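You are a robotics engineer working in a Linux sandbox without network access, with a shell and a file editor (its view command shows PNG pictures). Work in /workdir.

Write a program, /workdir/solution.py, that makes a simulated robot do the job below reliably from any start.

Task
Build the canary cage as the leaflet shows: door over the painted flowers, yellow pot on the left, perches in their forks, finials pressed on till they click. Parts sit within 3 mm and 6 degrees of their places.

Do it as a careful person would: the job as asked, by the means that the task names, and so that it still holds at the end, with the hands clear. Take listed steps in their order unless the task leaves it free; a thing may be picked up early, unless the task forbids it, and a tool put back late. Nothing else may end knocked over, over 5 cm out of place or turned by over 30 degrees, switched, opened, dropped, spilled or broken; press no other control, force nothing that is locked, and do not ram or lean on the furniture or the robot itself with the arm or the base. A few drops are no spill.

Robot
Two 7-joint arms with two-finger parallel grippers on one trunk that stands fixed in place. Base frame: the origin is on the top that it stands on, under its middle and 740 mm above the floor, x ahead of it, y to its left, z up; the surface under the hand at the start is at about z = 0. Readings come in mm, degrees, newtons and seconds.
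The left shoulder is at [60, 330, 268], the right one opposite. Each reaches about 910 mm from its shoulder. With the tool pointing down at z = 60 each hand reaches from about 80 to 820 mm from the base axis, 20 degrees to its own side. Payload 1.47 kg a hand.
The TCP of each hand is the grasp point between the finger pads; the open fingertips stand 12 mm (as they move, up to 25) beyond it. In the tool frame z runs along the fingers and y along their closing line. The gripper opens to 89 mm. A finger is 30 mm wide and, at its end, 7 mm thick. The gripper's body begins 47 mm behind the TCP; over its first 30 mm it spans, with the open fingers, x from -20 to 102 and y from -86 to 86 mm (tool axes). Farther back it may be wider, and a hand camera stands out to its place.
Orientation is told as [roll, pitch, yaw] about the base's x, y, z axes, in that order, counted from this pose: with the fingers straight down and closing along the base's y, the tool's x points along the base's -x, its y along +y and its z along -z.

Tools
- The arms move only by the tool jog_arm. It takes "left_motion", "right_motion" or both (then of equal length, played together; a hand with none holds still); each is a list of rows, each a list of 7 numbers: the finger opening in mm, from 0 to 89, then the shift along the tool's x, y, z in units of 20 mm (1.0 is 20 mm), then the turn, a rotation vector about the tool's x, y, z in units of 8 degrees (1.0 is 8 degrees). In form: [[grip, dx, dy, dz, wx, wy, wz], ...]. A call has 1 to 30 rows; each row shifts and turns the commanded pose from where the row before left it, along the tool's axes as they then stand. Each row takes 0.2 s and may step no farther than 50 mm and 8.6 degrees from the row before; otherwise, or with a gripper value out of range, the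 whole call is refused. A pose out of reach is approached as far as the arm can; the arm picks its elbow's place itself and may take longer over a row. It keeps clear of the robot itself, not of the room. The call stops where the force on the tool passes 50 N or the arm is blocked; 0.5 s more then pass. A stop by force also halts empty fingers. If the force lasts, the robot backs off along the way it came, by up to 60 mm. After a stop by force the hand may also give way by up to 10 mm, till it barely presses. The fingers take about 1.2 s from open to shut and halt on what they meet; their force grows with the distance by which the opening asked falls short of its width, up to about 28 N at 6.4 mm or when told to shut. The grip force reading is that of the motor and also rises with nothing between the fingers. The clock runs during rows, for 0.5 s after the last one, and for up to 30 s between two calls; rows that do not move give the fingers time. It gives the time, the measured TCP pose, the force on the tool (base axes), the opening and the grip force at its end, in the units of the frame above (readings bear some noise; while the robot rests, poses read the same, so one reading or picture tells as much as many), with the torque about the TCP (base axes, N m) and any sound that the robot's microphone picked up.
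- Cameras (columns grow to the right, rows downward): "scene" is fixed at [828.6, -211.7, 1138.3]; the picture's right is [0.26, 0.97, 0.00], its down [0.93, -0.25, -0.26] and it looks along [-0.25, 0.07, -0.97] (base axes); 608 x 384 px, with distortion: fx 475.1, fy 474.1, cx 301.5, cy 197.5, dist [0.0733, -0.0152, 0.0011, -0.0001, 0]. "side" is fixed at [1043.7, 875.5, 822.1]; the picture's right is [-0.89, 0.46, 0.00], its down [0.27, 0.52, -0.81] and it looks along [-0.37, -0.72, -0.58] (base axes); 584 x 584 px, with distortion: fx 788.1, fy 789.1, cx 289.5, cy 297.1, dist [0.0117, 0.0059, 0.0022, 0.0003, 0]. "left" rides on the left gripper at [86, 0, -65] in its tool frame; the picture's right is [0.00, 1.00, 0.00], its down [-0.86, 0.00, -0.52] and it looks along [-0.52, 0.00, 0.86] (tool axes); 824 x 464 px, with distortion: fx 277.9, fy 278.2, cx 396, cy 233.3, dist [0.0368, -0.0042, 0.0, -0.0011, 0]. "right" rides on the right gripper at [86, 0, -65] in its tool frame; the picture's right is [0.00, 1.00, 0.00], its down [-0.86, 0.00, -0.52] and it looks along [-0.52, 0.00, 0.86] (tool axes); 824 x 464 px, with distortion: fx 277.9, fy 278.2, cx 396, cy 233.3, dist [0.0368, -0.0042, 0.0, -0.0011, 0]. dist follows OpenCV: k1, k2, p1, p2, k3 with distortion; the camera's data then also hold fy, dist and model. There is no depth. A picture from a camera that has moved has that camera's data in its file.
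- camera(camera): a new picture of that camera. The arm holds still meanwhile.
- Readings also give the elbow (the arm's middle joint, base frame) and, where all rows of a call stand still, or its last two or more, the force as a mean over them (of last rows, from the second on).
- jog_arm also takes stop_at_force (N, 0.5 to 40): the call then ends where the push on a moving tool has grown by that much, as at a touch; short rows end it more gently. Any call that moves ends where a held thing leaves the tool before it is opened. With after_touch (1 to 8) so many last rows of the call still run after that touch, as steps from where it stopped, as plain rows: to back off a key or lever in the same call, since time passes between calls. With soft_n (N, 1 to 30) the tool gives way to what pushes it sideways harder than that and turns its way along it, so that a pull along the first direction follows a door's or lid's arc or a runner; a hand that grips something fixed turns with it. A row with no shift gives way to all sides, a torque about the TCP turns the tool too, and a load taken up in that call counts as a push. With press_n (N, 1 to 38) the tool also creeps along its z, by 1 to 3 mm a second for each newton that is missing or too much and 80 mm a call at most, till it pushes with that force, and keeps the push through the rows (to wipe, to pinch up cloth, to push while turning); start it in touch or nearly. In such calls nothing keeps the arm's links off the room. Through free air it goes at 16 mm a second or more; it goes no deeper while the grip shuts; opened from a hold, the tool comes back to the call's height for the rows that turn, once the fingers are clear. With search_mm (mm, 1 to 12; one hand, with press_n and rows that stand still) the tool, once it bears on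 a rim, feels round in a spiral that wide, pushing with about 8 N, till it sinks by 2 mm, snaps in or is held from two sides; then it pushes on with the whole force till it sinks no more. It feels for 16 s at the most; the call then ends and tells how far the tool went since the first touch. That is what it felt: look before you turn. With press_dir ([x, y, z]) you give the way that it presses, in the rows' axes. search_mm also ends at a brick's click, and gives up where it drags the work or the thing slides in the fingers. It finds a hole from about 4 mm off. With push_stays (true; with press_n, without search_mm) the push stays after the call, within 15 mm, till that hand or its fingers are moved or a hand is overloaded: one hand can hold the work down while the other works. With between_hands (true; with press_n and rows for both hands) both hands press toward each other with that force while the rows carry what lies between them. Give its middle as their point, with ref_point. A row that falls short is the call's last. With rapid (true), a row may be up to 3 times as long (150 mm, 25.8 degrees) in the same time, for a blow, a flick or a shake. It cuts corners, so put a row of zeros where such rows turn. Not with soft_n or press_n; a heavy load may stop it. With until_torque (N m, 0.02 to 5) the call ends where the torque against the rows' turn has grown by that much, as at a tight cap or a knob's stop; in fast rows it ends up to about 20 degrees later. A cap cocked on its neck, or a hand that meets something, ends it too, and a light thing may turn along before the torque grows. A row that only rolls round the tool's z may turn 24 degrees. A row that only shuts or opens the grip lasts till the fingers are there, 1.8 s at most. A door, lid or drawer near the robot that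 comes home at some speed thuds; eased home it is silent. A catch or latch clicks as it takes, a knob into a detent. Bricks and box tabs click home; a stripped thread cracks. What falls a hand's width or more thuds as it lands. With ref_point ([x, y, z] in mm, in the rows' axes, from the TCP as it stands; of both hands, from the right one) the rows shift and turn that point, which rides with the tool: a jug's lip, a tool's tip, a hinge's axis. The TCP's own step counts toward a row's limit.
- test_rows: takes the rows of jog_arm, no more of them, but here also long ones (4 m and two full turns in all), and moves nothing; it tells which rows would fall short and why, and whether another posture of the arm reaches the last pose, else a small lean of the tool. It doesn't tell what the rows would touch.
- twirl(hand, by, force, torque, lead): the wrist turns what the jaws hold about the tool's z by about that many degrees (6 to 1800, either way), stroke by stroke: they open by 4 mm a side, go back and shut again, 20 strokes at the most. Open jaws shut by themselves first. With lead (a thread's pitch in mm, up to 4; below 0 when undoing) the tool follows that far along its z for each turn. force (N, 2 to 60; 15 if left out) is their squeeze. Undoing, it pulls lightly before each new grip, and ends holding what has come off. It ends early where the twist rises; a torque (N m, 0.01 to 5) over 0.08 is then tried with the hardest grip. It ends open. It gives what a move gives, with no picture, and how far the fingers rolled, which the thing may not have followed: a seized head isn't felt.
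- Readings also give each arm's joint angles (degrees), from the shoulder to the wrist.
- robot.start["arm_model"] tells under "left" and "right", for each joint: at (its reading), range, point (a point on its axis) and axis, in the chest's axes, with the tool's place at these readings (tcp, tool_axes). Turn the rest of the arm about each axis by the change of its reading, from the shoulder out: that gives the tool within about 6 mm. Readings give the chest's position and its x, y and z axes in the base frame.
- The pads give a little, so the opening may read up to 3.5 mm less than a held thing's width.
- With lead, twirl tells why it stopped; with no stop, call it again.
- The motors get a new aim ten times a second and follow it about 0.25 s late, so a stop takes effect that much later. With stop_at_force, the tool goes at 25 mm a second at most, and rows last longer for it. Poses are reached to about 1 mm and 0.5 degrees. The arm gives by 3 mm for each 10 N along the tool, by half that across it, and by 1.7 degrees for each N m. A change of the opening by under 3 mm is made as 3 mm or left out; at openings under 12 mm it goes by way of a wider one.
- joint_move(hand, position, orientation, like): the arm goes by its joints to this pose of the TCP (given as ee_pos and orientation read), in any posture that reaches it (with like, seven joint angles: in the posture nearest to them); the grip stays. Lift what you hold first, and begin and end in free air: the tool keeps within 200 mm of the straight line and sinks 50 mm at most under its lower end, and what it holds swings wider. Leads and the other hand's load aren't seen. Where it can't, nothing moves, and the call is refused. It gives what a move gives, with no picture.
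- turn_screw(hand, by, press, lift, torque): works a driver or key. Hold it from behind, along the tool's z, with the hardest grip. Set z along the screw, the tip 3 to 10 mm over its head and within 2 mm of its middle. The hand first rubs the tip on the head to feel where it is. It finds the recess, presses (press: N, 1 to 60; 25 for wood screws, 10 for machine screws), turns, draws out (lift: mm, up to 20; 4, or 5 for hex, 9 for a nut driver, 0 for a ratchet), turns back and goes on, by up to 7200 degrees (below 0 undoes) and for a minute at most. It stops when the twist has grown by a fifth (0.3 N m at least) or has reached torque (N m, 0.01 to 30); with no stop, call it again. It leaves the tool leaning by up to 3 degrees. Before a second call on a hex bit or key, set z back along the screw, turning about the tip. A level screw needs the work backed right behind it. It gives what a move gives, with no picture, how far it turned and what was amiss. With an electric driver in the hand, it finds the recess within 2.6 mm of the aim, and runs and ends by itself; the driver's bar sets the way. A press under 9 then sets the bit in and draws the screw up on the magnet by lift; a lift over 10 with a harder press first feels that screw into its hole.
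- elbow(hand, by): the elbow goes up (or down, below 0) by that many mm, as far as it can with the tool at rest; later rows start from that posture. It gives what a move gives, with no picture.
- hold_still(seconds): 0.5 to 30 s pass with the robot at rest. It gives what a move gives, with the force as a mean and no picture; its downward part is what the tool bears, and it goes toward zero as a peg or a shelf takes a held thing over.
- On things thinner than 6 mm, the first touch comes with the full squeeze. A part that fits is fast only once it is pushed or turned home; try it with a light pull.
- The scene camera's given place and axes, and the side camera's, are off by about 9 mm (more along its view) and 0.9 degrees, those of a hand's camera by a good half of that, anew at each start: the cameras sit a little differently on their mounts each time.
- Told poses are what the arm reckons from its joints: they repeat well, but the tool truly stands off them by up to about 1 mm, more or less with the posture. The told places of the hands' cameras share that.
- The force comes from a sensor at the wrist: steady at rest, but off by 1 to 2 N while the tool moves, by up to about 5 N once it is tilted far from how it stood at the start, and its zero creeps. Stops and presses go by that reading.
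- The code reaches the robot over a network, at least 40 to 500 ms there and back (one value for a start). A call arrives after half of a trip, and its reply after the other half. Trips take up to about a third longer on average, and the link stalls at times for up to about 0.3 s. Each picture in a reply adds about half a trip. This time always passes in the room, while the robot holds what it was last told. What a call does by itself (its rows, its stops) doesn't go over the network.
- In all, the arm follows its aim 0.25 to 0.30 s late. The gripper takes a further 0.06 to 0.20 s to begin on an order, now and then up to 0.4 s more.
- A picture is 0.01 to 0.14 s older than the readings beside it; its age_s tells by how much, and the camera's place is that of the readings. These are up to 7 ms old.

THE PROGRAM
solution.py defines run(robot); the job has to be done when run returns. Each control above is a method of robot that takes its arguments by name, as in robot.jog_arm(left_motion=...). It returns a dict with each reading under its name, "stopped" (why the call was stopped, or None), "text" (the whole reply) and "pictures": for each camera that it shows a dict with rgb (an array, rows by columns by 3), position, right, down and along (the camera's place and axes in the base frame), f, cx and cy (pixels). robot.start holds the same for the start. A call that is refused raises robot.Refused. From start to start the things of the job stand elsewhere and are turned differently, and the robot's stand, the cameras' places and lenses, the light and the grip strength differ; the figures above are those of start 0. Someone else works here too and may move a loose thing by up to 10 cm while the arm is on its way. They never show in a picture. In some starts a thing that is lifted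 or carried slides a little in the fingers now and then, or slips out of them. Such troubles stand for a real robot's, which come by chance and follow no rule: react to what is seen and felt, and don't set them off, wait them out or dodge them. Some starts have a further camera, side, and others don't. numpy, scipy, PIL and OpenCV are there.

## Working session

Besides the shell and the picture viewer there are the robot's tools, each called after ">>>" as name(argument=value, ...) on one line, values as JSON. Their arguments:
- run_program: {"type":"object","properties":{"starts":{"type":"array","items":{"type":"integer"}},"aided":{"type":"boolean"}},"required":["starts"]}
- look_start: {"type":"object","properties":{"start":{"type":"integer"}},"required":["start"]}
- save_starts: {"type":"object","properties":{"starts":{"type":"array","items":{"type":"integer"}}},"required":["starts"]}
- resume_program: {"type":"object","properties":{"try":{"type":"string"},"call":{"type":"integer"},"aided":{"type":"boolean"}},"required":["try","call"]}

Start 0 reads:
time: 0.0
left_ee_pos: [383.9, 75.8, 311.9]
left_orientation: [0.0, 0.0, 0.0]
left_contact_force: [0.0, 0.0, 0.0]
left_torque: [0.0, 0.0, 0.0]
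left_grip_width: 88.8
left_finger_force: 0.1
left_joint angles: [39.8, -13.1, -1.5, 116.9, -0.3, 76.2, -141.6]
left_elbow: [48.9, 341.0, 564.9]
right_ee_pos: [479.1, -322.8, 273.4]
right_orientation: [0.0, -0.1, -0.1]
right_contact_force: [0.0, 0.0, 0.0]
right_torque: [0.0, 0.0, 0.0]
right_grip_width: 88.8
right_finger_force: 0.1
right_joint angles: [72.6, -26.7, -60.8, 120.3, -24.0, 74.8, -158.7]
right_elbow: [71.1, -448.1, 541.0]
chest position: [-0.0, 0.0, 267.8]
chest axes: [[1.0, -0.0002, 0.0], [0.0002, 1.0, 0.0], [0.0, 0.0, 1.0]]
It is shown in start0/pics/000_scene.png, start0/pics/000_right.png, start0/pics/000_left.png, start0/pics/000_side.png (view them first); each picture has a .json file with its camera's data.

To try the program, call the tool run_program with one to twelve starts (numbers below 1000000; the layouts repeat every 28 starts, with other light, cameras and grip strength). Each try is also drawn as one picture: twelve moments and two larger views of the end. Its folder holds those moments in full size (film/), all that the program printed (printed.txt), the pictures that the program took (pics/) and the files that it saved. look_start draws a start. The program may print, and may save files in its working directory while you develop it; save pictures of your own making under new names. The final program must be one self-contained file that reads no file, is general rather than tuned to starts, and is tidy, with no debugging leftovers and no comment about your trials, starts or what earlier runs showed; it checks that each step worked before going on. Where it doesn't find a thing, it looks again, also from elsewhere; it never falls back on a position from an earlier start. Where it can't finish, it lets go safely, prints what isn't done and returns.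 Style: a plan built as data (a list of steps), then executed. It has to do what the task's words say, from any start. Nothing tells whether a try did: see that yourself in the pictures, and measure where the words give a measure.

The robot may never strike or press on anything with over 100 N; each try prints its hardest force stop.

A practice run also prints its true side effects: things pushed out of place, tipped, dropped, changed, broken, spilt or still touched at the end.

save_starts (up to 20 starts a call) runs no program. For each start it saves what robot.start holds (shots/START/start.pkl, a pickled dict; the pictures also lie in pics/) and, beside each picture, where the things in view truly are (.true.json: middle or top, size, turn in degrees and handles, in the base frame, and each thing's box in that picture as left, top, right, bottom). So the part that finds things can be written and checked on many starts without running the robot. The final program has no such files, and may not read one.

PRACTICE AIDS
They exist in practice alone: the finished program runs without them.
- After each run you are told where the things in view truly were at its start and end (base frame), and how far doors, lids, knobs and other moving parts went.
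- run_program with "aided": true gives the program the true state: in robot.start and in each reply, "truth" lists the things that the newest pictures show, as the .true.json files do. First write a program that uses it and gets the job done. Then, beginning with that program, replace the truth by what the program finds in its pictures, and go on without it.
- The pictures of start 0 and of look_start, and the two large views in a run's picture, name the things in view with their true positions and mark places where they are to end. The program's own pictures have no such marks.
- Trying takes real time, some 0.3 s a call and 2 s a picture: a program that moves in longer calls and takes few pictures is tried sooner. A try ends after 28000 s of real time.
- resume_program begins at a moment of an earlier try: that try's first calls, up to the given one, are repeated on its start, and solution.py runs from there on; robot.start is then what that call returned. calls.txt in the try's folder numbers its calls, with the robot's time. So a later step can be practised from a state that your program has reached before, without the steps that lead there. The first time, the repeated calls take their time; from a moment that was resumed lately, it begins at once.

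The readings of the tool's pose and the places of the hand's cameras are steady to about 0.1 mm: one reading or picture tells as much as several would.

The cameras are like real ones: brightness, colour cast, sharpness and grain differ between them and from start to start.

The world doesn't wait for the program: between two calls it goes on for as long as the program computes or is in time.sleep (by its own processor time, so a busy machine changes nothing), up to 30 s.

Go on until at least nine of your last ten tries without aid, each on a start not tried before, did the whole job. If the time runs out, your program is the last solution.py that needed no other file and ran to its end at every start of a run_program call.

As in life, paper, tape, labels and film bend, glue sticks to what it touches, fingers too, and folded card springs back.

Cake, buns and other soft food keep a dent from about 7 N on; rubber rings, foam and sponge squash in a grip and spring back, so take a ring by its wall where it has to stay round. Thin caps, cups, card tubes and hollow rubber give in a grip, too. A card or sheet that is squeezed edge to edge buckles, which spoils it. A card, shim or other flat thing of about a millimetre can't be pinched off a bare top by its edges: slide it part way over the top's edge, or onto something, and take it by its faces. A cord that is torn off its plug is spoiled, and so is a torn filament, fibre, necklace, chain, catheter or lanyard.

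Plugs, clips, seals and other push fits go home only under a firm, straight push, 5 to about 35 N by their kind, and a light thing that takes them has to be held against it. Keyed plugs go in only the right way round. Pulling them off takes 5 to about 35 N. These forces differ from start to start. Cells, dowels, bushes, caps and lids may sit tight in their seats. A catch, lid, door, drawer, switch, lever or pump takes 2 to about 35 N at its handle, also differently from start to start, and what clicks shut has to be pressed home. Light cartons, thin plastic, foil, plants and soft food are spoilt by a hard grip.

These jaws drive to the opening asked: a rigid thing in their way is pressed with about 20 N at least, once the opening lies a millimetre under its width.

```bash
cd /workdir; ls -laR . | head -50; cat start0/pics/*.json; nproc; free -g; python3 -V; python3 -c "import cv2, scipy, numpy; print(cv2.__version__, scipy.__version__, numpy.__version__)"
```

```text
.:
total 16
drwxr-xr-x  4 agent agent 4096 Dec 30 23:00 .
drwxr-xr-x 22 root  root  4096 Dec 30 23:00 ..
drwxr-xr-x  2 agent agent 4096 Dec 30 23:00 pics
drwxr-xr-x  3 agent agent 4096 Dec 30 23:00 start0

./pics:
total 8
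drwxr-xr-x 2 agent agent 4096 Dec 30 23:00 .
drwxr-xr-x 4 agent agent 4096 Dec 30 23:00 ..

./start0:
total 12
drwxr-xr-x 3 agent agent 4096 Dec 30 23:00 .
drwxr-xr-x 4 agent agent 4096 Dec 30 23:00 ..
drwxr-xr-x 2 agent agent 4096 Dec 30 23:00 pics

./start0/pics:
total 1892
drwxr-xr-x 2 agent agent   4096 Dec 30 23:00 .
drwxr-xr-x 3 agent agent   4096 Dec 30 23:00 ..
-rw-r--r-- 1 agent agent    265 Jan  1  1970 000_left.json
-rw-r--r-- 1 agent agent 551853 Jan  1  1970 000_left.png
-rw-r--r-- 1 agent agent    268 Jan  1  1970 000_right.json
-rw-r--r-- 1 agent agent 436594 Jan  1  1970 000_right.png
-rw-r--r-- 1 agent agent    275 Jan  1  1970 000_scene.json
-rw-r--r-- 1 agent agent 359906 Jan  1  1970 000_scene.png
-rw-r--r-- 1 agent agent    272 Jan  1  1970 000_side.json
-rw-r--r-- 1 agent agent 560830 Jan  1  1970 000_side.png
{"position": [297.5, 76.5, 376.7], "right": [-0.0003, 1.0, -0.0001], "down": [0.8562, 0.0003, 0.5167], "along": [0.5167, 0.0, -0.8562], "f": 277.9, "cx": 396.0, "cy": 233.3, "fy": 278.2, "dist": [0.0368, -0.0042, 0.0, -0.0011, 0], "model": "radial", "age_s": 0.026}{"position": [392.4, -323.5, 338.0], "right": [0.001, 1.0, 0.0004], "down": [0.8553, -0.001, 0.5182], "along": [0.5182, -0.0002, -0.8553], "f": 277.9, "cx": 396.0, "cy": 233.3, "fy": 278.2, "dist": [0.0368, -0.0042, 0.0, -0.0011, 0], "model": "radial", "age_s": 0.028}{"position": [828.6, -211.7, 1138.3], "right": [0.2595, 0.9658, 0.0], "down": [0.9327, -0.2506, -0.2593], "along": [-0.2504, 0.0673, -0.9658], "f": 475.1, "cx": 301.5, "cy": 197.5, "fy": 474.1, "dist": [0.0733, -0.0152, 0.0011, -0.0001, 0], "model": "radial", "age_s": 0.046}{"position": [1043.7, 875.5, 822.1], "right": [-0.8894, 0.4572, 0.0], "down": [0.265, 0.5154, -0.8149], "along": [-0.3726, -0.7248, -0.5796], "f": 788.1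, "cx": 289.5, "cy": 297.1, "fy": 789.1, "dist": [0.0117, 0.0059, 0.0022, 0.0003, 0], "model": "radial", "age_s": 0.026}2
               total        used        free      shared  buff/cache   available
Mem:               3           0           3           0           0           3
Swap:              0           0           0
Python 3.13.15
4.12.0 1.16.1 2.3.5
```

View /workdir/start0/pics/000_scene.png

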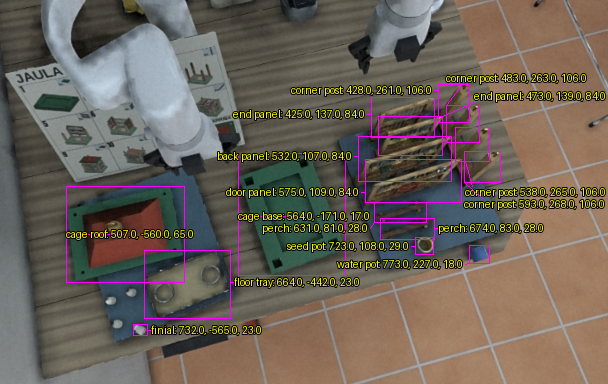

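View /workdir/start0/pics/000_right.png

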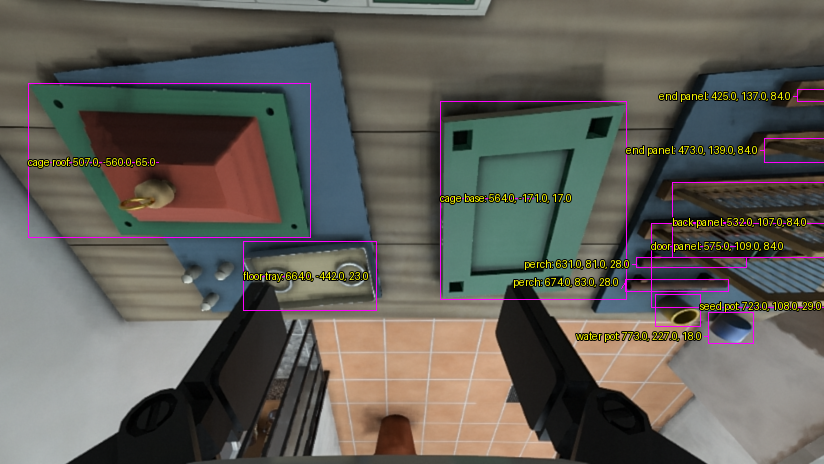

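View /workdir/start0/pics/000_left.png

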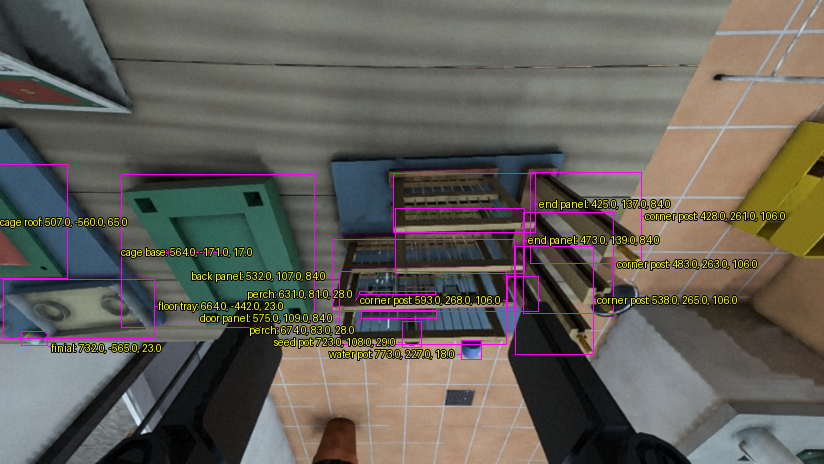

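View /workdir/start0/pics/000_side.png

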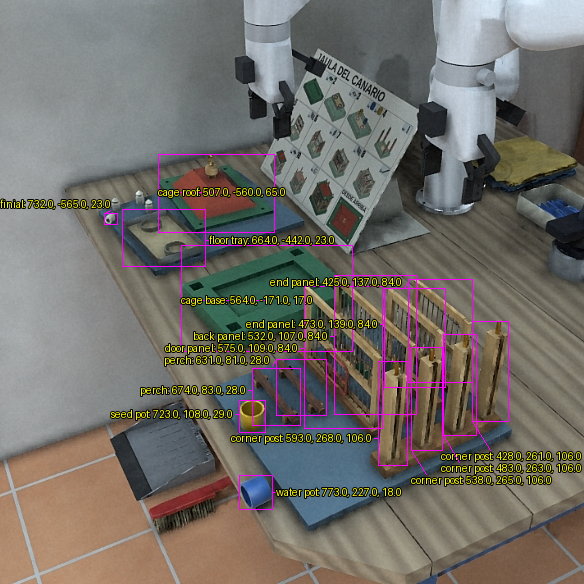

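>>> save_starts(starts=[0,1,2,3,4,5,6,7,8,9,10,11,12,13,14,15,16,17,18,19])

```text
shots/0: start.pkl, pics/000_scene.true.json, pics/000_right.true.json, pics/000_left.true.json, pics/000_side.true.json
shots/1: start.pkl, pics/000_scene.true.json, pics/000_right.true.json, pics/000_left.true.json, pics/000_side.true.json
shots/2: start.pkl, pics/000_scene.true.json, pics/000_right.true.json, pics/000_left.true.json, pics/000_side.true.json
shots/3: start.pkl, pics/000_scene.true.json, pics/000_right.true.json, pics/000_left.true.json, pics/000_side.true.json
shots/4: start.pkl, pics/000_scene.true.json, pics/000_right.true.json, pics/000_left.true.json, pics/000_side.true.json
shots/5: start.pkl, pics/000_scene.true.json, pics/000_right.true.json, pics/000_left.true.json, pics/000_side.true.json
shots/6: start.pkl, pics/000_scene.true.json, pics/000_right.true.json, pics/000_left.true.json, pics/000_side.true.json
shots/7: start.pkl, pics/000_scene.true.json, pics/000_right.true.json, pics/000_left.true.json, pics/000_side.true.json
shots/8: start.pkl, pics/000_scene.true.json, pics/000_right.true.json, pics/000_left.true.json, pics/000_side.true.json
shots/9: start.pkl, pics/000_scene.true.json, pics/000_right.true.json, pics/000_left.true.json, pics/000_side.true.json
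shots/10: start.pkl, pics/000_scene.true.json, pics/000_right.true.json, pics/000_left.true.json, pics/000_side.true.json
shots/11: start.pkl, pics/000_scene.true.json, pics/000_right.true.json, pics/000_left.true.json, pics/000_side.true.json
shots/12: start.pkl, pics/000_scene.true.json, pics/000_right.true.json, pics/000_left.true.json, pics/000_side.true.json
shots/13: start.pkl, pics/000_scene.true.json, pics/000_right.true.json, pics/000_left.true.json, pics/000_side.true.json
shots/14: start.pkl, pics/000_scene.true.json, pics/000_right.true.json, pics/000_left.true.json, pics/000_side.true.json
shots/15: start.pkl, pics/000_scene.true.json, pics/000_right.true.json, pics/000_left.true.json, pics/000_side.true.json
shots/16: start.pkl, pics/000_scene.true.json, pics/000_right.true.json, pics/000_left.true.json, pics/000_side.true.json
shots/17: start.pkl, pics/000_scene.true.json, pics/000_right.true.json, pics/000_left.true.json, pics/000_side.true.json
shots/18: start.pkl, pics/000_scene.true.json, pics/000_right.true.json, pics/000_left.true.json, pics/000_side.true.json
shots/19: start.pkl, pics/000_scene.true.json, pics/000_right.true.json, pics/000_left.true.json, pics/000_side.true.json
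```

>>> save_starts(starts=[20,21,22,23,24,25,26,27])

```text
shots/20: start.pkl, pics/000_scene.true.json, pics/000_right.true.json, pics/000_left.true.json, pics/000_side.true.json
shots/21: start.pkl, pics/000_scene.true.json, pics/000_right.true.json, pics/000_left.true.json, pics/000_side.true.json
shots/22: start.pkl, pics/000_scene.true.json, pics/000_right.true.json, pics/000_left.true.json, pics/000_side.true.json
shots/23: start.pkl, pics/000_scene.true.json, pics/000_right.true.json, pics/000_left.true.json, pics/000_side.true.json
shots/24: start.pkl, pics/000_scene.true.json, pics/000_right.true.json, pics/000_left.true.json, pics/000_side.true.json
shots/25: start.pkl, pics/000_scene.true.json, pics/000_right.true.json, pics/000_left.true.json, pics/000_side.true.json
shots/26: start.pkl, pics/000_scene.true.json, pics/000_right.true.json, pics/000_left.true.json, pics/000_side.true.json
shots/27: start.pkl, pics/000_scene.true.json, pics/000_right.true.json, pics/000_left.true.json, pics/000_side.true.json
```

```bash
cd /workdir; ls shots/0 shots/0/pics; for f in shots/0/pics/*.true.json; do echo $f; cat $f; echo; done | head -c 9000; python3 -c "
import pickle
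s=pickle.load(open('shots/0/start.pkl','rb'))
for k,v in s.items():
    if k=='pictures':
        for c,p in v.items(): print(c,{a:(b.shape if a=='rgb' else b) for a,b in p.items()})
    else: print(k,v)
"
```

```text
shots/0:
pics
start.pkl

shots/0/pics:
000_left.json
000_left.png
000_left.true.json
000_right.json
000_right.png
000_right.true.json
000_scene.json
000_scene.png
000_scene.true.json
000_side.json
000_side.png
000_side.true.json
shots/0/pics/000_left.true.json
{"time_s": 0.0, "things": [{"name": "cage base", "centre": [564.0, -171.0, 17.0], "size": [250.0, 180.0, 34.0], "yaw": 5.0, "tilt": 0, "foot_top_z": [0.0, 34.0], "box": [121, 174, 314, 327]}, {"name": "floor tray", "centre": [664.0, -442.0, 23.0], "size": [170.0, 100.0, 18.0], "yaw": 96.0, "tilt": 0, "foot_top_z": [14.0, 32.0], "box": [3, 279, 154, 338]}, {"name": "cage roof", "centre": [507.0, -560.0, 65.0], "size": [244.0, 174.0, 101.0], "yaw": -91.0, "tilt": 0, "foot_top_z": [14.0, 115.0], "box": [-39, 164, 67, 278]}, {"name": "corner post", "centre": [428.0, 261.0, 106.0], "size": [20.0, 20.0, 184.0], "yaw": 92.0, "tilt": 0, "foot_top_z": [14.0, 198.0], "box": [530, 172, 641, 263]}, {"name": "corner post", "centre": [483.0, 263.0, 106.0], "size": [20.0, 20.0, 184.0], "yaw": 92.0, "tilt": 0, "foot_top_z": [14.0, 198.0], "box": [523, 212, 613, 313]}, {"name": "corner post", "centre": [538.0, 265.0, 106.0], "size": [20.0, 20.0, 184.0], "yaw": 92.0, "tilt": 0, "foot_top_z": [14.0, 198.0], "box": [515, 246, 593, 354]}, {"name": "corner post", "centre": [593.0, 268.0, 106.0], "size": [20.0, 20.0, 184.0], "yaw": 92.0, "tilt": 0, "foot_top_z": [14.0, 198.0], "box": [507, 276, 538, 311]}, {"name": "door panel", "centre": [575.0, 109.0, 84.0], "size": [197.0, 24.0, 140.0], "yaw": 92.0, "tilt": 0, "foot_top_z":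 [14.0, 154.0], "box": [339, 271, 506, 344]}, {"name": "back panel", "centre": [532.0, 107.0, 84.0], "size": [197.0, 20.0, 140.0], "yaw": -88.0, "tilt": 0, "foot_top_z": [14.0, 154.0], "box": [332, 239, 514, 311]}, {"name": "end panel", "centre": [473.0, 139.0, 84.0], "size": [127.0, 6.0, 140.0], "yaw": 92.0, "tilt": 0, "foot_top_z": [14.0, 154.0], "box": [395, 208, 524, 273]}, {"name": "end panel", "centre": [425.0, 137.0, 84.0], "size": [127.0, 6.0, 140.0], "yaw": 92.0, "tilt": 0, "foot_top_z": [14.0, 154.0], "box": [393, 173, 535, 232]}, {"name": "perch", "centre": [631.0, 81.0, 28.0], "size": [130.0, 12.0, 12.0], "yaw": 92.0, "tilt": 0, "foot_top_z": [22.0, 34.0], "box": [359, 291, 435, 294]}, {"name": "perch", "centre": [674.0, 83.0, 28.0], "size": [130.0, 12.0, 12.0], "yaw": 92.0, "tilt": 0, "foot_top_z": [22.0, 34.0], "box": [361, 310, 436, 318]}, {"name": "seed pot", "centre": [723.0, 108.0, 29.0], "size": [36.0, 36.0, 30.0], "yaw": -99.0, "tilt": 0, "foot_top_z": [14.0, 44.0], "box": [402, 321, 421, 347]}, {"name": "water pot", "centre": [773.0, 227.0, 18.0], "size": [36.0, 36.0, 30.0], "yaw": -89.0, "tilt": 93, "foot_top_z": [-8.0, 43.0], "box": [461, 340, 481, 359]}, {"name": "finial", "centre": [732.0, -565.0, 23.0], "size": [18.0, 18.0, 29.0], "yaw": -138.0, "tilt": 90, "foot_top_z": [14.0, 32.0], "box": [21, 331, 47, 345]}]}
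shots/0/pics/000_right.true.json
{"time_s": 0.0, "things": [{"name": "cage base", "centre": [564.0, -171.0, 17.0], "size": [250.0, 180.0, 34.0], "yaw": 5.0, "tilt": 0, "foot_top_z": [0.0, 34.0], "box": [440, 101, 626, 299]}, {"name": "floor tray", "centre": [664.0, -442.0, 23.0], "size": [170.0, 100.0, 18.0], "yaw": 96.0, "tilt": 0, "foot_top_z": [14.0, 32.0], "box": [243, 241, 376, 310]}, {"name": "cage roof", "centre": [507.0, -560.0, 65.0], "size": [244.0, 174.0, 101.0], "yaw": -91.0, "tilt": 0, "foot_top_z": [14.0, 115.0], "box": [28, 83, 310, 237]}, {"name": "corner post", "centre": [428.0, 261.0, 106.0], "size": [20.0, 20.0, 184.0], "yaw": 92.0, "tilt": 0, "foot_top_z": [14.0, 198.0]}, {"name": "corner post", "centre": [483.0, 263.0, 106.0], "size": [20.0, 20.0, 184.0], "yaw": 92.0, "tilt": 0, "foot_top_z": [14.0, 198.0]}, {"name": "corner post", "centre": [538.0, 265.0, 106.0], "size": [20.0, 20.0, 184.0], "yaw": 92.0, "tilt": 0, "foot_top_z": [14.0, 198.0]}, {"name": "corner post", "centre": [593.0, 268.0, 106.0], "size": [20.0, 20.0, 184.0], "yaw": 92.0, "tilt": 0, "foot_top_z": [14.0, 198.0]}, {"name": "door panel", "centre": [575.0, 109.0, 84.0], "size": [197.0, 24.0, 140.0], "yaw": 92.0, "tilt": 0, "foot_top_z": [14.0, 154.0], "box": [651, 223, 827, 307]}, {"name": "back panel", "centre": [532.0, 107.0, 84.0], "size": [197.0, 20.0, 140.0], "yaw": -88.0, "tilt": 0, "foot_top_z": [14.0, 154.0], "box": [672, 182, 827, 257]}, {"name": "end panel", "centre": [473.0, 139.0, 84.0], "size": [127.0, 6.0, 140.0], "yaw": 92.0, "tilt": 0, "foot_top_z": [14.0, 154.0], "box": [764, 138, 828, 162]}, {"name": "end panel", "centre": [425.0, 137.0, 84.0], "size": [127.0, 6.0, 140.0], "yaw": 92.0, "tilt": 0, "foot_top_z": [14.0, 154.0], "box": [797, 89, 829, 101]}, {"name": "perch",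 "centre": [631.0, 81.0, 28.0], "size": [130.0, 12.0, 12.0], "yaw": 92.0, "tilt": 0, "foot_top_z": [22.0, 34.0], "box": [636, 257, 746, 267]}, {"name": "perch", "centre": [674.0, 83.0, 28.0], "size": [130.0, 12.0, 12.0], "yaw": 92.0, "tilt": 0, "foot_top_z": [22.0, 34.0], "box": [625, 279, 728, 291]}, {"name": "seed pot", "centre": [723.0, 108.0, 29.0], "size": [36.0, 36.0, 30.0], "yaw": -99.0, "tilt": 0, "foot_top_z": [14.0, 44.0], "box": [655, 294, 700, 326]}, {"name": "water pot", "centre": [773.0, 227.0, 18.0], "size": [36.0, 36.0, 30.0], "yaw": -89.0, "tilt": 93, "foot_top_z": [-8.0, 43.0], "box": [708, 312, 753, 343]}, {"name": "finial", "centre": [732.0, -565.0, 23.0], "size": [18.0, 18.0, 29.0], "yaw": -138.0, "tilt": 90, "foot_top_z": [14.0, 32.0]}]}
shots/0/pics/000_scene.true.json
{"time_s": 0.0, "things": [{"name": "cage base", "centre": [564.0, -171.0, 17.0], "size": [250.0, 180.0, 34.0], "yaw": 5.0, "tilt": 0, "foot_top_z": [0.0, 34.0], "box": [238, 153, 345, 275]}, {"name": "floor tray", "centre": [664.0, -442.0, 23.0], "size": [170.0, 100.0, 18.0], "yaw": 96.0, "tilt": 0, "foot_top_z": [14.0, 32.0], "box": [144, 250, 230, 318]}, {"name": "cage roof", "centre": [507.0, -560.0, 65.0], "size": [244.0, 174.0, 101.0], "yaw": -91.0, "tilt": 0, "foot_top_z": [14.0, 115.0], "box": [66, 186, 184, 282]}, {"name": "corner post", "centre": [428.0, 261.0, 106.0], "size": [20.0, 20.0, 184.0], "yaw": 92.0, "tilt": 0, "foot_top_z": [14.0, 198.0], "box": [438, 84, 469, 122]}, {"name": "corner post", "centre": [483.0, 263.0, 106.0], "size": [20.0, 20.0, 184.0], "yaw": 92.0, "tilt": 0, "foot_top_z": [14.0, 198.0], "box": [446, 105, 479, 142]}, {"name": "corner post", "centre": [538.0, 265.0, 106.0], "size": [20.0, 20.0, 184.0], "yaw": 92.0, "tilt": 0, "foot_top_z": [14.0, 198.0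], "box": [455, 127, 489, 161]}, {"name": "corner post", "centre": [593.0, 268.0, 106.0], "size": [20.0, 20.0, 184.0], "yaw": 92.0, "tilt": 0, "foot_top_z": [14.0, 198.0], "box": [464, 151, 500, 182]}, {"name": "door panel", "centre": [575.0, 109.0, 84.0], "size": [197.0, 24.0, 140.0], "yaw": 92.0, "tilt": 0, "foot_top_z": [14.0, 154.0], "box": [365, 159, 461, 202]}, {"name": "back panel", "centre": [532.0, 107.0, 84.0], "size": [197.0, 20.0, 140.0], "yaw": -88.0, "tilt": 0, "foot_top_z": [14.0, 154.0], "box": [358, 136, 451, 181]}, {"name": "end panel", "centre": [473.0, 139.0, 84.0], "size": [127.0, 6.0, 140.0], "yaw": 92.0, "tilt": 0, "foot_top_z": [14.0, 154.0], "box": [378, 116, 442, 155]}, {"name": "end panel", "centre": [425.0, 137.0, 84.0], "size": [127.0, 6.0, 140.0], "yaw": 92.0, "tilt": 0, "foot_top_z": [14.0, 154.0], "box": [371, 97, 434, 137]}, {"name": "perch", "centre": [631.0, 81.0, 28.0], "size": [130.0, 12.0, 12.0], "yaw": 92.0, "tilt": 0, "foot_top_z": [22.0, 34.0], "box": [374, 202, 426, 222]}, {"name": "perch", "centre": [674.0, 83.0, 28.0], "size": [130.0, 12.0, 12.0], "yaw": 92.0, "tilt": 0, "foot_top_z": [22.0, 34.0], "box": [380, 218, 434, 239]}, {"name": "seed pot", "centre": [723.0, 108.0, 29.0], "size": [36.0, 36.0, 30.0], "yaw": -99.0, "tilt": 0, "foot_top_z": [14.0, 44.0], "box": [415, 237, 433, 254]}, {"name": "water pot", "centre": [773.0, 227.0, 18.0], "size": [36.0, 36.0, 30.0], "yaw": -89.0, "tilt": 93, "foot_top_z": [-8.0, 43.0], "box": [469, 245, 489, 263]}, {"name": "finial", "centre": [732.0, -565.0, 23.0], "size": [18.0, 18.0, 29.0], "yaw": -138.0, "tilt": 90, "foot_top_z": [14.0, 32.0], "box": [133, 324, 147, 335]}]}
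shots/0/pics/000_side.true.json
{"time_s": 0.0, "things": [{"name": "cage base", "centre": [564.0, -171.0, 17.0], "size": [250.0, 180.0, 34.0], "yaw": 5.0, "tilt": 0, "foot_top_z": [0.0, 34.0], "box": [181, 245, 352, 351]}, {"name": "floor tray", "centre": [664.0, -442.0, 23.0], "size": [170.0, 100.0, 18.0], "yaw": 96.0, "tilt": 0, "foot_top_z": [14.0, 32.0], "box": [122, 209, 205, 266]}, {"name": "cage roof", "centre": [507.0, -560.0, 65.0], "size": [244.0, 174.0, 101.0], "yaw": -91.0, "tilt": 0, "foot_top_z": [14.0, 115.0], "box": [158, 154, 274, 232]}, {"name": "corner post", "centre": [428.0, 261.0, 106.0], "size": [20.0, 20.0, 184.0], "yaw": 92.0, "tilt": 0, "foot_top_z": [14.0, 198.0], "box": [472, 321, 508, 421]}, {"name": "corner post", "centre": [483.0, 263.0, 106.0], "size": [20.0, 20.0, 184.0], "yaw": 92.0, "tilt": 0, "foot_top_z": [14.0, 198.0], "box": [443, 334, 476, 435]}, {"name": "corner post", "centre": [538.0, 265.0, 106.0], "size": [20.0, 20.0, 184.0],stopped None
text time: 0.0
left_ee_pos: [383.9, 75.8, 311.9]
left_orientation: [0.0, 0.0, 0.0]
left_contact_force: [0.0, 0.0, 0.0]
left_torque: [0.0, 0.0, 0.0]
left_grip_width: 88.8
left_finger_force: 0.1
left_joint angles: [39.8, -13.1, -1.5, 116.9, -0.3, 76.2, -141.6]
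left_elbow: [48.9, 341.0, 564.9]
right_ee_pos: [479.1, -322.8, 273.4]
right_orientation: [0.0, -0.1, -0.1]
right_contact_force: [0.0, 0.0, 0.0]
right_torque: [0.0, 0.0, 0.0]
right_grip_width: 88.8
right_finger_force: 0.1
right_joint angles: [72.6, -26.7, -60.8, 120.3, -24.0, 74.8, -158.7]
right_elbow: [71.1, -448.1, 541.0]
chest position: [-0.0, 0.0, 267.8]
chest axes: [[1.0, -0.0002, 0.0], [0.0002, 1.0, 0.0], [0.0, 0.0, 1.0]]
time 0.0
left_ee_pos [383.9, 75.8, 311.9]
left_orientation [0.0, 0.0, 0.0]
left_contact_force [0.0, 0.0, 0.0]
left_torque [0.0, 0.0, 0.0]
left_grip_width 88.8
left_finger_force 0.1
left_joint angles [39.8, -13.1, -1.5, 116.9, -0.3, 76.2, -141.6]
left_elbow [48.9, 341.0, 564.9]
right_ee_pos [479.1, -322.8, 273.4]
right_orientation [0.0, -0.1, -0.1]
right_contact_force [0.0, 0.0, 0.0]
right_torque [0.0, 0.0, 0.0]
right_grip_width 88.8
right_finger_force 0.1
right_joint angles [72.6, -26.7, -60.8, 120.3, -24.0, 74.8, -158.7]
right_elbow [71.1, -448.1, 541.0]
chest position [-0.0, 0.0, 267.8]
chest axes [[1.0, -0.0002, 0.0], [0.0002, 1.0, 0.0], [0.0, 0.0, 1.0]]
scene {'position': array([ 828.6, -211.7, 1138.3]), 'right': array([0.2595, 0.9658, 0.    ]), 'down': array([ 0.9327, -0.2506, -0.2593]), 'along': array([-0.2504,  0.0673, -0.9658]), 'f': 475.1, 'cx': 301.5, 'cy': 197.5, 'fy': 474.1, 'dist': array([ 0.0733, -0.0152,  0.0011, -0.0001,  0.    ]), 'model': 'radial', 'age_s': 0.046, 'rgb': (384, 608, 3)}
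right {'position': array([ 392.4, -323.5,  338. ]), 'right': array([1.e-03, 1.e+00, 4.e-04]), 'down': array([ 0.8553, -0.001 ,  0.5182]), 'along': array([ 5.182e-01, -2.000e-04, -8.553e-01]), 'f': 277.9, 'cx': 396.0, 'cy': 233.3, 'fy': 278.2, 'dist': array([ 0.0368, -0.0042,  0.    , -0.0011,  0.    ]), 'model': 'radial', 'age_s': 0.028, 'rgb': (464, 824, 3)}
left {'position': array([297.5,  76.5, 376.7]), 'right': array([-3.e-04,  1.e+00, -1.e-04]), 'down': array([8.562e-01, 3.000e-04, 5.167e-01]), 'along': array([ 0.5167,  0.    , -0.8562]), 'f': 277.9, 'cx': 396.0, 'cy': 233.3, 'fy': 278.2, 'dist': array([ 0.0368, -0.0042,  0.    , -0.0011,  0.    ]), 'model': 'radial', 'age_s': 0.026, 'rgb': (464, 824, 3)}
side {'position': array([1043.7,  875.5,  822.1]), 'right': array([-0.8894,  0.4572,  0.    ]), 'down': array([ 0.265 ,  0.5154, -0.8149]), 'along': array([-0.3726, -0.7248, -0.5796]), 'f': 788.1, 'cx': 289.5, 'cy': 297.1, 'fy': 789.1, 'dist': array([0.0117, 0.0059, 0.0022, 0.0003, 0.    ]), 'model': 'radial', 'age_s': 0.026, 'rgb': (584, 584, 3)}
arm_model {'left': {'at': [39.8, -13.11, -1.52, 116.94, -0.34, 76.18, -141.62], 'range': [[-175.0, 175.0], [-116.0, 118.0], [-175.0, 175.0], [-3.0, 181.0], [-175.0, 175.0], [-95.0, 178.0], [-175.0, 175.0]], 'point': [[60.0, 330.0, 0.0], [60.0, 330.0, 0.0], [9.0, 372.5, 285.4], [49.1, 340.9, 297.3], [324.6, 123.2, 290.6], [324.6, 123.2, 290.6], [384.1, 76.0, 193.6]], 'axis': [[0.0, 0.0, -1.0], [0.64, 0.7683, 0.0], [0.1742, -0.1451, -0.974], [0.62, 0.7846, -0.006], [-0.7609, 0.6032, 0.2392], [0.6212, 0.7837, -0.0002], [0.0004, -0.0001, 1.0]], 'slides': [False, False, False, False, False, False, False], 'tcp': [384.0, 76.0, 43.8], 'tool_axes': [[-1.0, 0.0003, 0.0004], [0.0003, 1.0, 0.0001], [-0.0004, 0.0001, -1.0]]}, 'right':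 {'at': [72.59, -26.7, -60.81, 120.31, -23.98, 74.76, -158.68], 'range': [[-175.0, 175.0], [-116.0, 118.0], [-175.0, 175.0], [-3.0, 181.0], [-175.0, 175.0], [-95.0, 178.0], [-175.0, 175.0]], 'point': [[60.0, -330.0, 0.0], [60.0, -330.0, 0.0], [20.6, -455.6, 261.8], [71.2, -447.5, 273.3], [408.0, -350.4, 252.0], [408.0, -350.4, 252.0], [478.9, -322.8, 155.1]], 'axis': [[0.0, 0.0, 1.0], [-0.9542, 0.2993, 0.0], [-0.1345, -0.4288, 0.8933], [-0.232, 0.8901, 0.3923], [0.8996, 0.3498, -0.2616], [-0.3624, 0.932, 0.0], [0.0012, 0.0005, -1.0]], 'slides': [False, False, False, False, False, False, False], 'tcp': [479.1, -322.7, 5.3], 'tool_axes': [[-1.0, 0.0012, -0.0012], [0.0012, 1.0, 0.0005], [0.0012, 0.0005, -1.0]]}}
```

```bash
cd /workdir; mkdir -p dev; cat > dev/truth.py <<'E'
import json,glob,pickle
def things(s):
    out=[]
    for f in sorted(glob.glob(f'/workdir/shots/{s}/pics/*.true.json')):
        for t in json.load(open(f))['things']:
            if not any(o['name']==t['name'] and o['centre']==t['centre'] for o in out): out.append(t)
    return out
if __name__=='__main__':
    import sys
    for s in map(int,sys.argv[1:]):
        st=pickle.load(open(f'/workdir/shots/{s}/start.pkl','rb'))
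        print('---',s,list(st['pictures']),st['left_ee_pos'],st['right_ee_pos'])
        for t in things(s):
            print('  ',t['name'],[int(v) for v in t['centre']],'yaw',t['yaw'],'tilt',t['tilt'], t['size'] if s==1 else '', {k:v for k,v in t.items() if k not in('name','centre','yaw','tilt','size','box','foot_top_z')} or '')
E
python3 dev/truth.py 1 2 3 4 5 6
```

```text
--- 1 ['scene', 'right', 'left', 'side'] [346.3, 181.9, 364.5] [387.0, -561.5, 304.9]
   cage base [475, -3, 17] yaw -131.0 tilt 0 [250.0, 180.0, 34.0] 
   floor tray [726, -75, 23] yaw 134.0 tilt 0 [170.0, 100.0, 18.0] 
   cage roof [671, -223, 65] yaw 137.0 tilt 0 [244.0, 174.0, 101.0] 
   corner post [90, 193, 106] yaw 130.0 tilt 0 [20.0, 20.0, 184.0] 
   corner post [132, 229, 106] yaw 130.0 tilt 0 [20.0, 20.0, 184.0] 
   corner post [173, 265, 106] yaw 130.0 tilt 0 [20.0, 20.0, 184.0] 
   corner post [215, 300, 106] yaw 130.0 tilt 0 [20.0, 20.0, 184.0] 
   door panel [299, 164, 84] yaw 130.0 tilt 0 [197.0, 24.0, 140.0] 
   back panel [266, 136, 84] yaw -50.0 tilt 0 [197.0, 20.0, 140.0] 
   end panel [200, 126, 84] yaw 130.0 tilt 0 [127.0, 6.0, 140.0] 
   end panel [164, 95, 84] yaw 130.0 tilt 0 [127.0, 6.0, 140.0] 
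   perch [360, 177, 28] yaw 130.0 tilt 0 [130.0, 12.0, 12.0] 
   perch [393, 205, 28] yaw 130.0 tilt 0 [130.0, 12.0, 12.0] 
   seed pot [289, 268, 29] yaw 130.0 tilt 0 [36.0, 36.0, 30.0] 
   water pot [320, 343, 29] yaw -136.0 tilt 0 [36.0, 36.0, 30.0] 
   finial [830, -150, 23] yaw 117.0 tilt 86 [18.0, 18.0, 29.0] 
--- 2 ['scene', 'right', 'left', 'side'] [440.5, 141.5, 266.3] [384.0, -258.7, 292.2]
   cage base [528, -171, 17] yaw -174.0 tilt 0  
   floor tray [653, -418, 23] yaw 92.0 tilt 0  
   cage roof [474, -470, 65] yaw 92.0 tilt 0  
   corner post [426, 250, 106] yaw 95.0 tilt 0  
   corner post [481, 255, 106] yaw 95.0 tilt 0  
   corner post [535, 259, 106] yaw 95.0 tilt 0  
   corner post [590, 264, 106] yaw 95.0 tilt 0  
   door panel [579, 105, 84] yaw 95.0 tilt 0  
   back panel [536, 101, 84] yaw -85.0 tilt 0  
   end panel [476, 131, 84] yaw 95.0 tilt 0  
   end panel [428, 127, 84] yaw 95.0 tilt 0  
   perch [636, 79, 28] yaw 95.0 tilt 0  
   perch [679, 83, 28] yaw 95.0 tilt 0  
   seed pot [631, 194, 29] yaw 95.0 tilt 0  
   water pot [666, 279, 29] yaw -13.0 tilt 0  
   finial [683, -540, 29] yaw 92.0 tilt 0  
--- 3 ['scene', 'right', 'left', 'side'] [387.0, 561.5, 296.1] [417.5, -200.4, 302.3]
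   cage base [559, -140, 17] yaw 178.0 tilt 0  
   floor tray [676, -382, 23] yaw 94.0 tilt 0  
   cage roof [483, -561, 65] yaw -100.0 tilt 0  
   corner post [433, 246, 106] yaw 93.0 tilt 0  
   corner post [488, 248, 106] yaw 93.0 tilt 0  
   corner post [543, 251, 106] yaw 93.0 tilt 0  
   corner post [598, 253, 106] yaw 93.0 tilt 0  
   door panel [580, 94, 84] yaw 93.0 tilt 0  
   back panel [537, 92, 84] yaw -87.0 tilt 0  
   end panel [479, 125, 84] yaw 93.0 tilt 0  
   end panel [431, 123, 84] yaw 93.0 tilt 0  
   perch [636, 67, 28] yaw 93.0 tilt 0  
   perch [679, 68, 28] yaw 93.0 tilt 0  
   seed pot [636, 182, 29] yaw 93.0 tilt 0  
   water pot [689, 270, 29] yaw 67.0 tilt 0  
   finial [700, -561, 22] yaw -43.0 tilt 90  
--- 4 ['scene', 'right', 'left', 'side'] [389.6, 557.1, 299.3] [382.1, -261.0, 326.6]
   cage base [590, -170, 17] yaw 90.0 tilt 0  
   floor tray [676, -432, 23] yaw 86.0 tilt 0  
   cage roof [493, -468, 65] yaw 86.0 tilt 0  
   corner post [430, 253, 106] yaw 90.0 tilt 0  
   corner post [485, 253, 106] yaw 90.0 tilt 0  
   corner post [540, 253, 106] yaw 90.0 tilt 0  
   corner post [595, 253, 106] yaw 90.0 tilt 0  
   door panel [570, 95, 84] yaw 90.0 tilt 0  
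   back panel [527, 95, 84] yaw -90.0 tilt 0  
   end panel [470, 130, 84] yaw 90.0 tilt 0  
   end panel [422, 130, 84] yaw 90.0 tilt 0  
   perch [625, 65, 28] yaw 90.0 tilt 0  
   perch [668, 65, 28] yaw 90.0 tilt 0  
   seed pot [630, 180, 29] yaw 90.0 tilt 0  
   water pot [667, 254, 29] yaw -9.0 tilt 0  
   finial [748, -552, 15] yaw 22.0 tilt 0  
--- 5 ['scene', 'right', 'left', 'side'] [452.0, 100.8, 272.1] [413.9, -206.3, 324.0]
   cage base [568, -185, 17] yaw 93.0 tilt 0  
   floor tray [656, -430, 23] yaw 92.0 tilt 0  
   cage roof [489, -602, 65] yaw 88.0 tilt 0  
   corner post [430, 253, 106] yaw 90.0 tilt 0  
   corner post [485, 253, 106] yaw 90.0 tilt 0  
   corner post [540, 253, 106] yaw 90.0 tilt 0  
   corner post [595, 253, 106] yaw 90.0 tilt 0  
   door panel [570, 95, 84] yaw 90.0 tilt 0  
   back panel [527, 95, 84] yaw -90.0 tilt 0  
   end panel [470, 130, 84] yaw 90.0 tilt 0  
   end panel [422, 130, 84] yaw 90.0 tilt 0  
   perch [625, 65, 28] yaw 90.0 tilt 0  
   perch [668, 65, 28] yaw 90.0 tilt 0  
   seed pot [630, 180, 29] yaw 90.0 tilt 0  
   water pot [744, 319, 18] yaw -4.0 tilt 92  
   finial [687, -552, 29] yaw 92.0 tilt 0  
--- 6 ['scene', 'right', 'left', 'side'] [437.6, 149.9, 281.6] [412.6, -209.6, 309.6]
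   cage base [571, -156, 17] yaw -10.0 tilt 0  
   floor tray [682, -423, 23] yaw 91.0 tilt 0  
   cage roof [503, -473, 65] yaw 91.0 tilt 0  
   corner post [422, 243, 106] yaw 94.0 tilt 0  
   corner post [477, 248, 106] yaw 94.0 tilt 0  
   corner post [532, 252, 106] yaw 94.0 tilt 0  
   corner post [587, 256, 106] yaw 94.0 tilt 0  
   door panel [573, 96, 84] yaw 94.0 tilt 0  
   back panel [531, 93, 84] yaw -86.0 tilt 0  
   end panel [471, 124, 84] yaw 94.0 tilt 0  
   end panel [423, 120, 84] yaw 94.0 tilt 0  
   perch [631, 71, 28] yaw 94.0 tilt 0  
   perch [673, 74, 28] yaw 94.0 tilt 0  
   seed pot [646, 175, 29] yaw -30.0 tilt 0  
   water pot [701, 234, 29] yaw 177.0 tilt 0  
   finial [711, -545, 29] yaw 91.0 tilt 0  
```

```bash
cd /workdir; cat > dev/mont.py <<'E'
import cv2,numpy as np,sys
def mont(files,cols,out,scale=1.0,labels=None):
    ims=[cv2.imread(f) if isinstance(f,str) else f for f in files]
    ims=[cv2.resize(i,None,fx=scale,fy=scale,interpolation=cv2.INTER_AREA if scale<1 else cv2.INTER_CUBIC) for i in ims]
    h=max(i.shape[0] for i in ims);w=max(i.shape[1] for i in ims)
    rows=(len(ims)+cols-1)//cols
    M=np.zeros((rows*h,cols*w,3),np.uint8)
    for k,i in enumerate(ims):
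        y,x=k//cols*h,k%cols*w
        M[y:y+i.shape[0],x:x+i.shape[1]]=i
        if labels: cv2.putText(M,str(labels[k]),(x+5,y+20),0,0.7,(0,255,255),2)
    cv2.imwrite(out,M)
E
mkdir -p v; python3 -c "
import sys;sys.path.insert(0,'dev')
from mont import *
mont([f'shots/{s}/pics/000_scene.png' for s in range(0,9)],3,'v/m1.png',1,list(range(0,9)))
mont([f'shots/{s}/pics/000_scene.png' for s in range(9,18)],3,'v/m2.png',1,list(range(9,18)))
mont([f'shots/{s}/pics/000_scene.png' for s in range(18,28)],3,'v/m3.png',1,list(range(18,28)))
"
```

```text
(no output)
```

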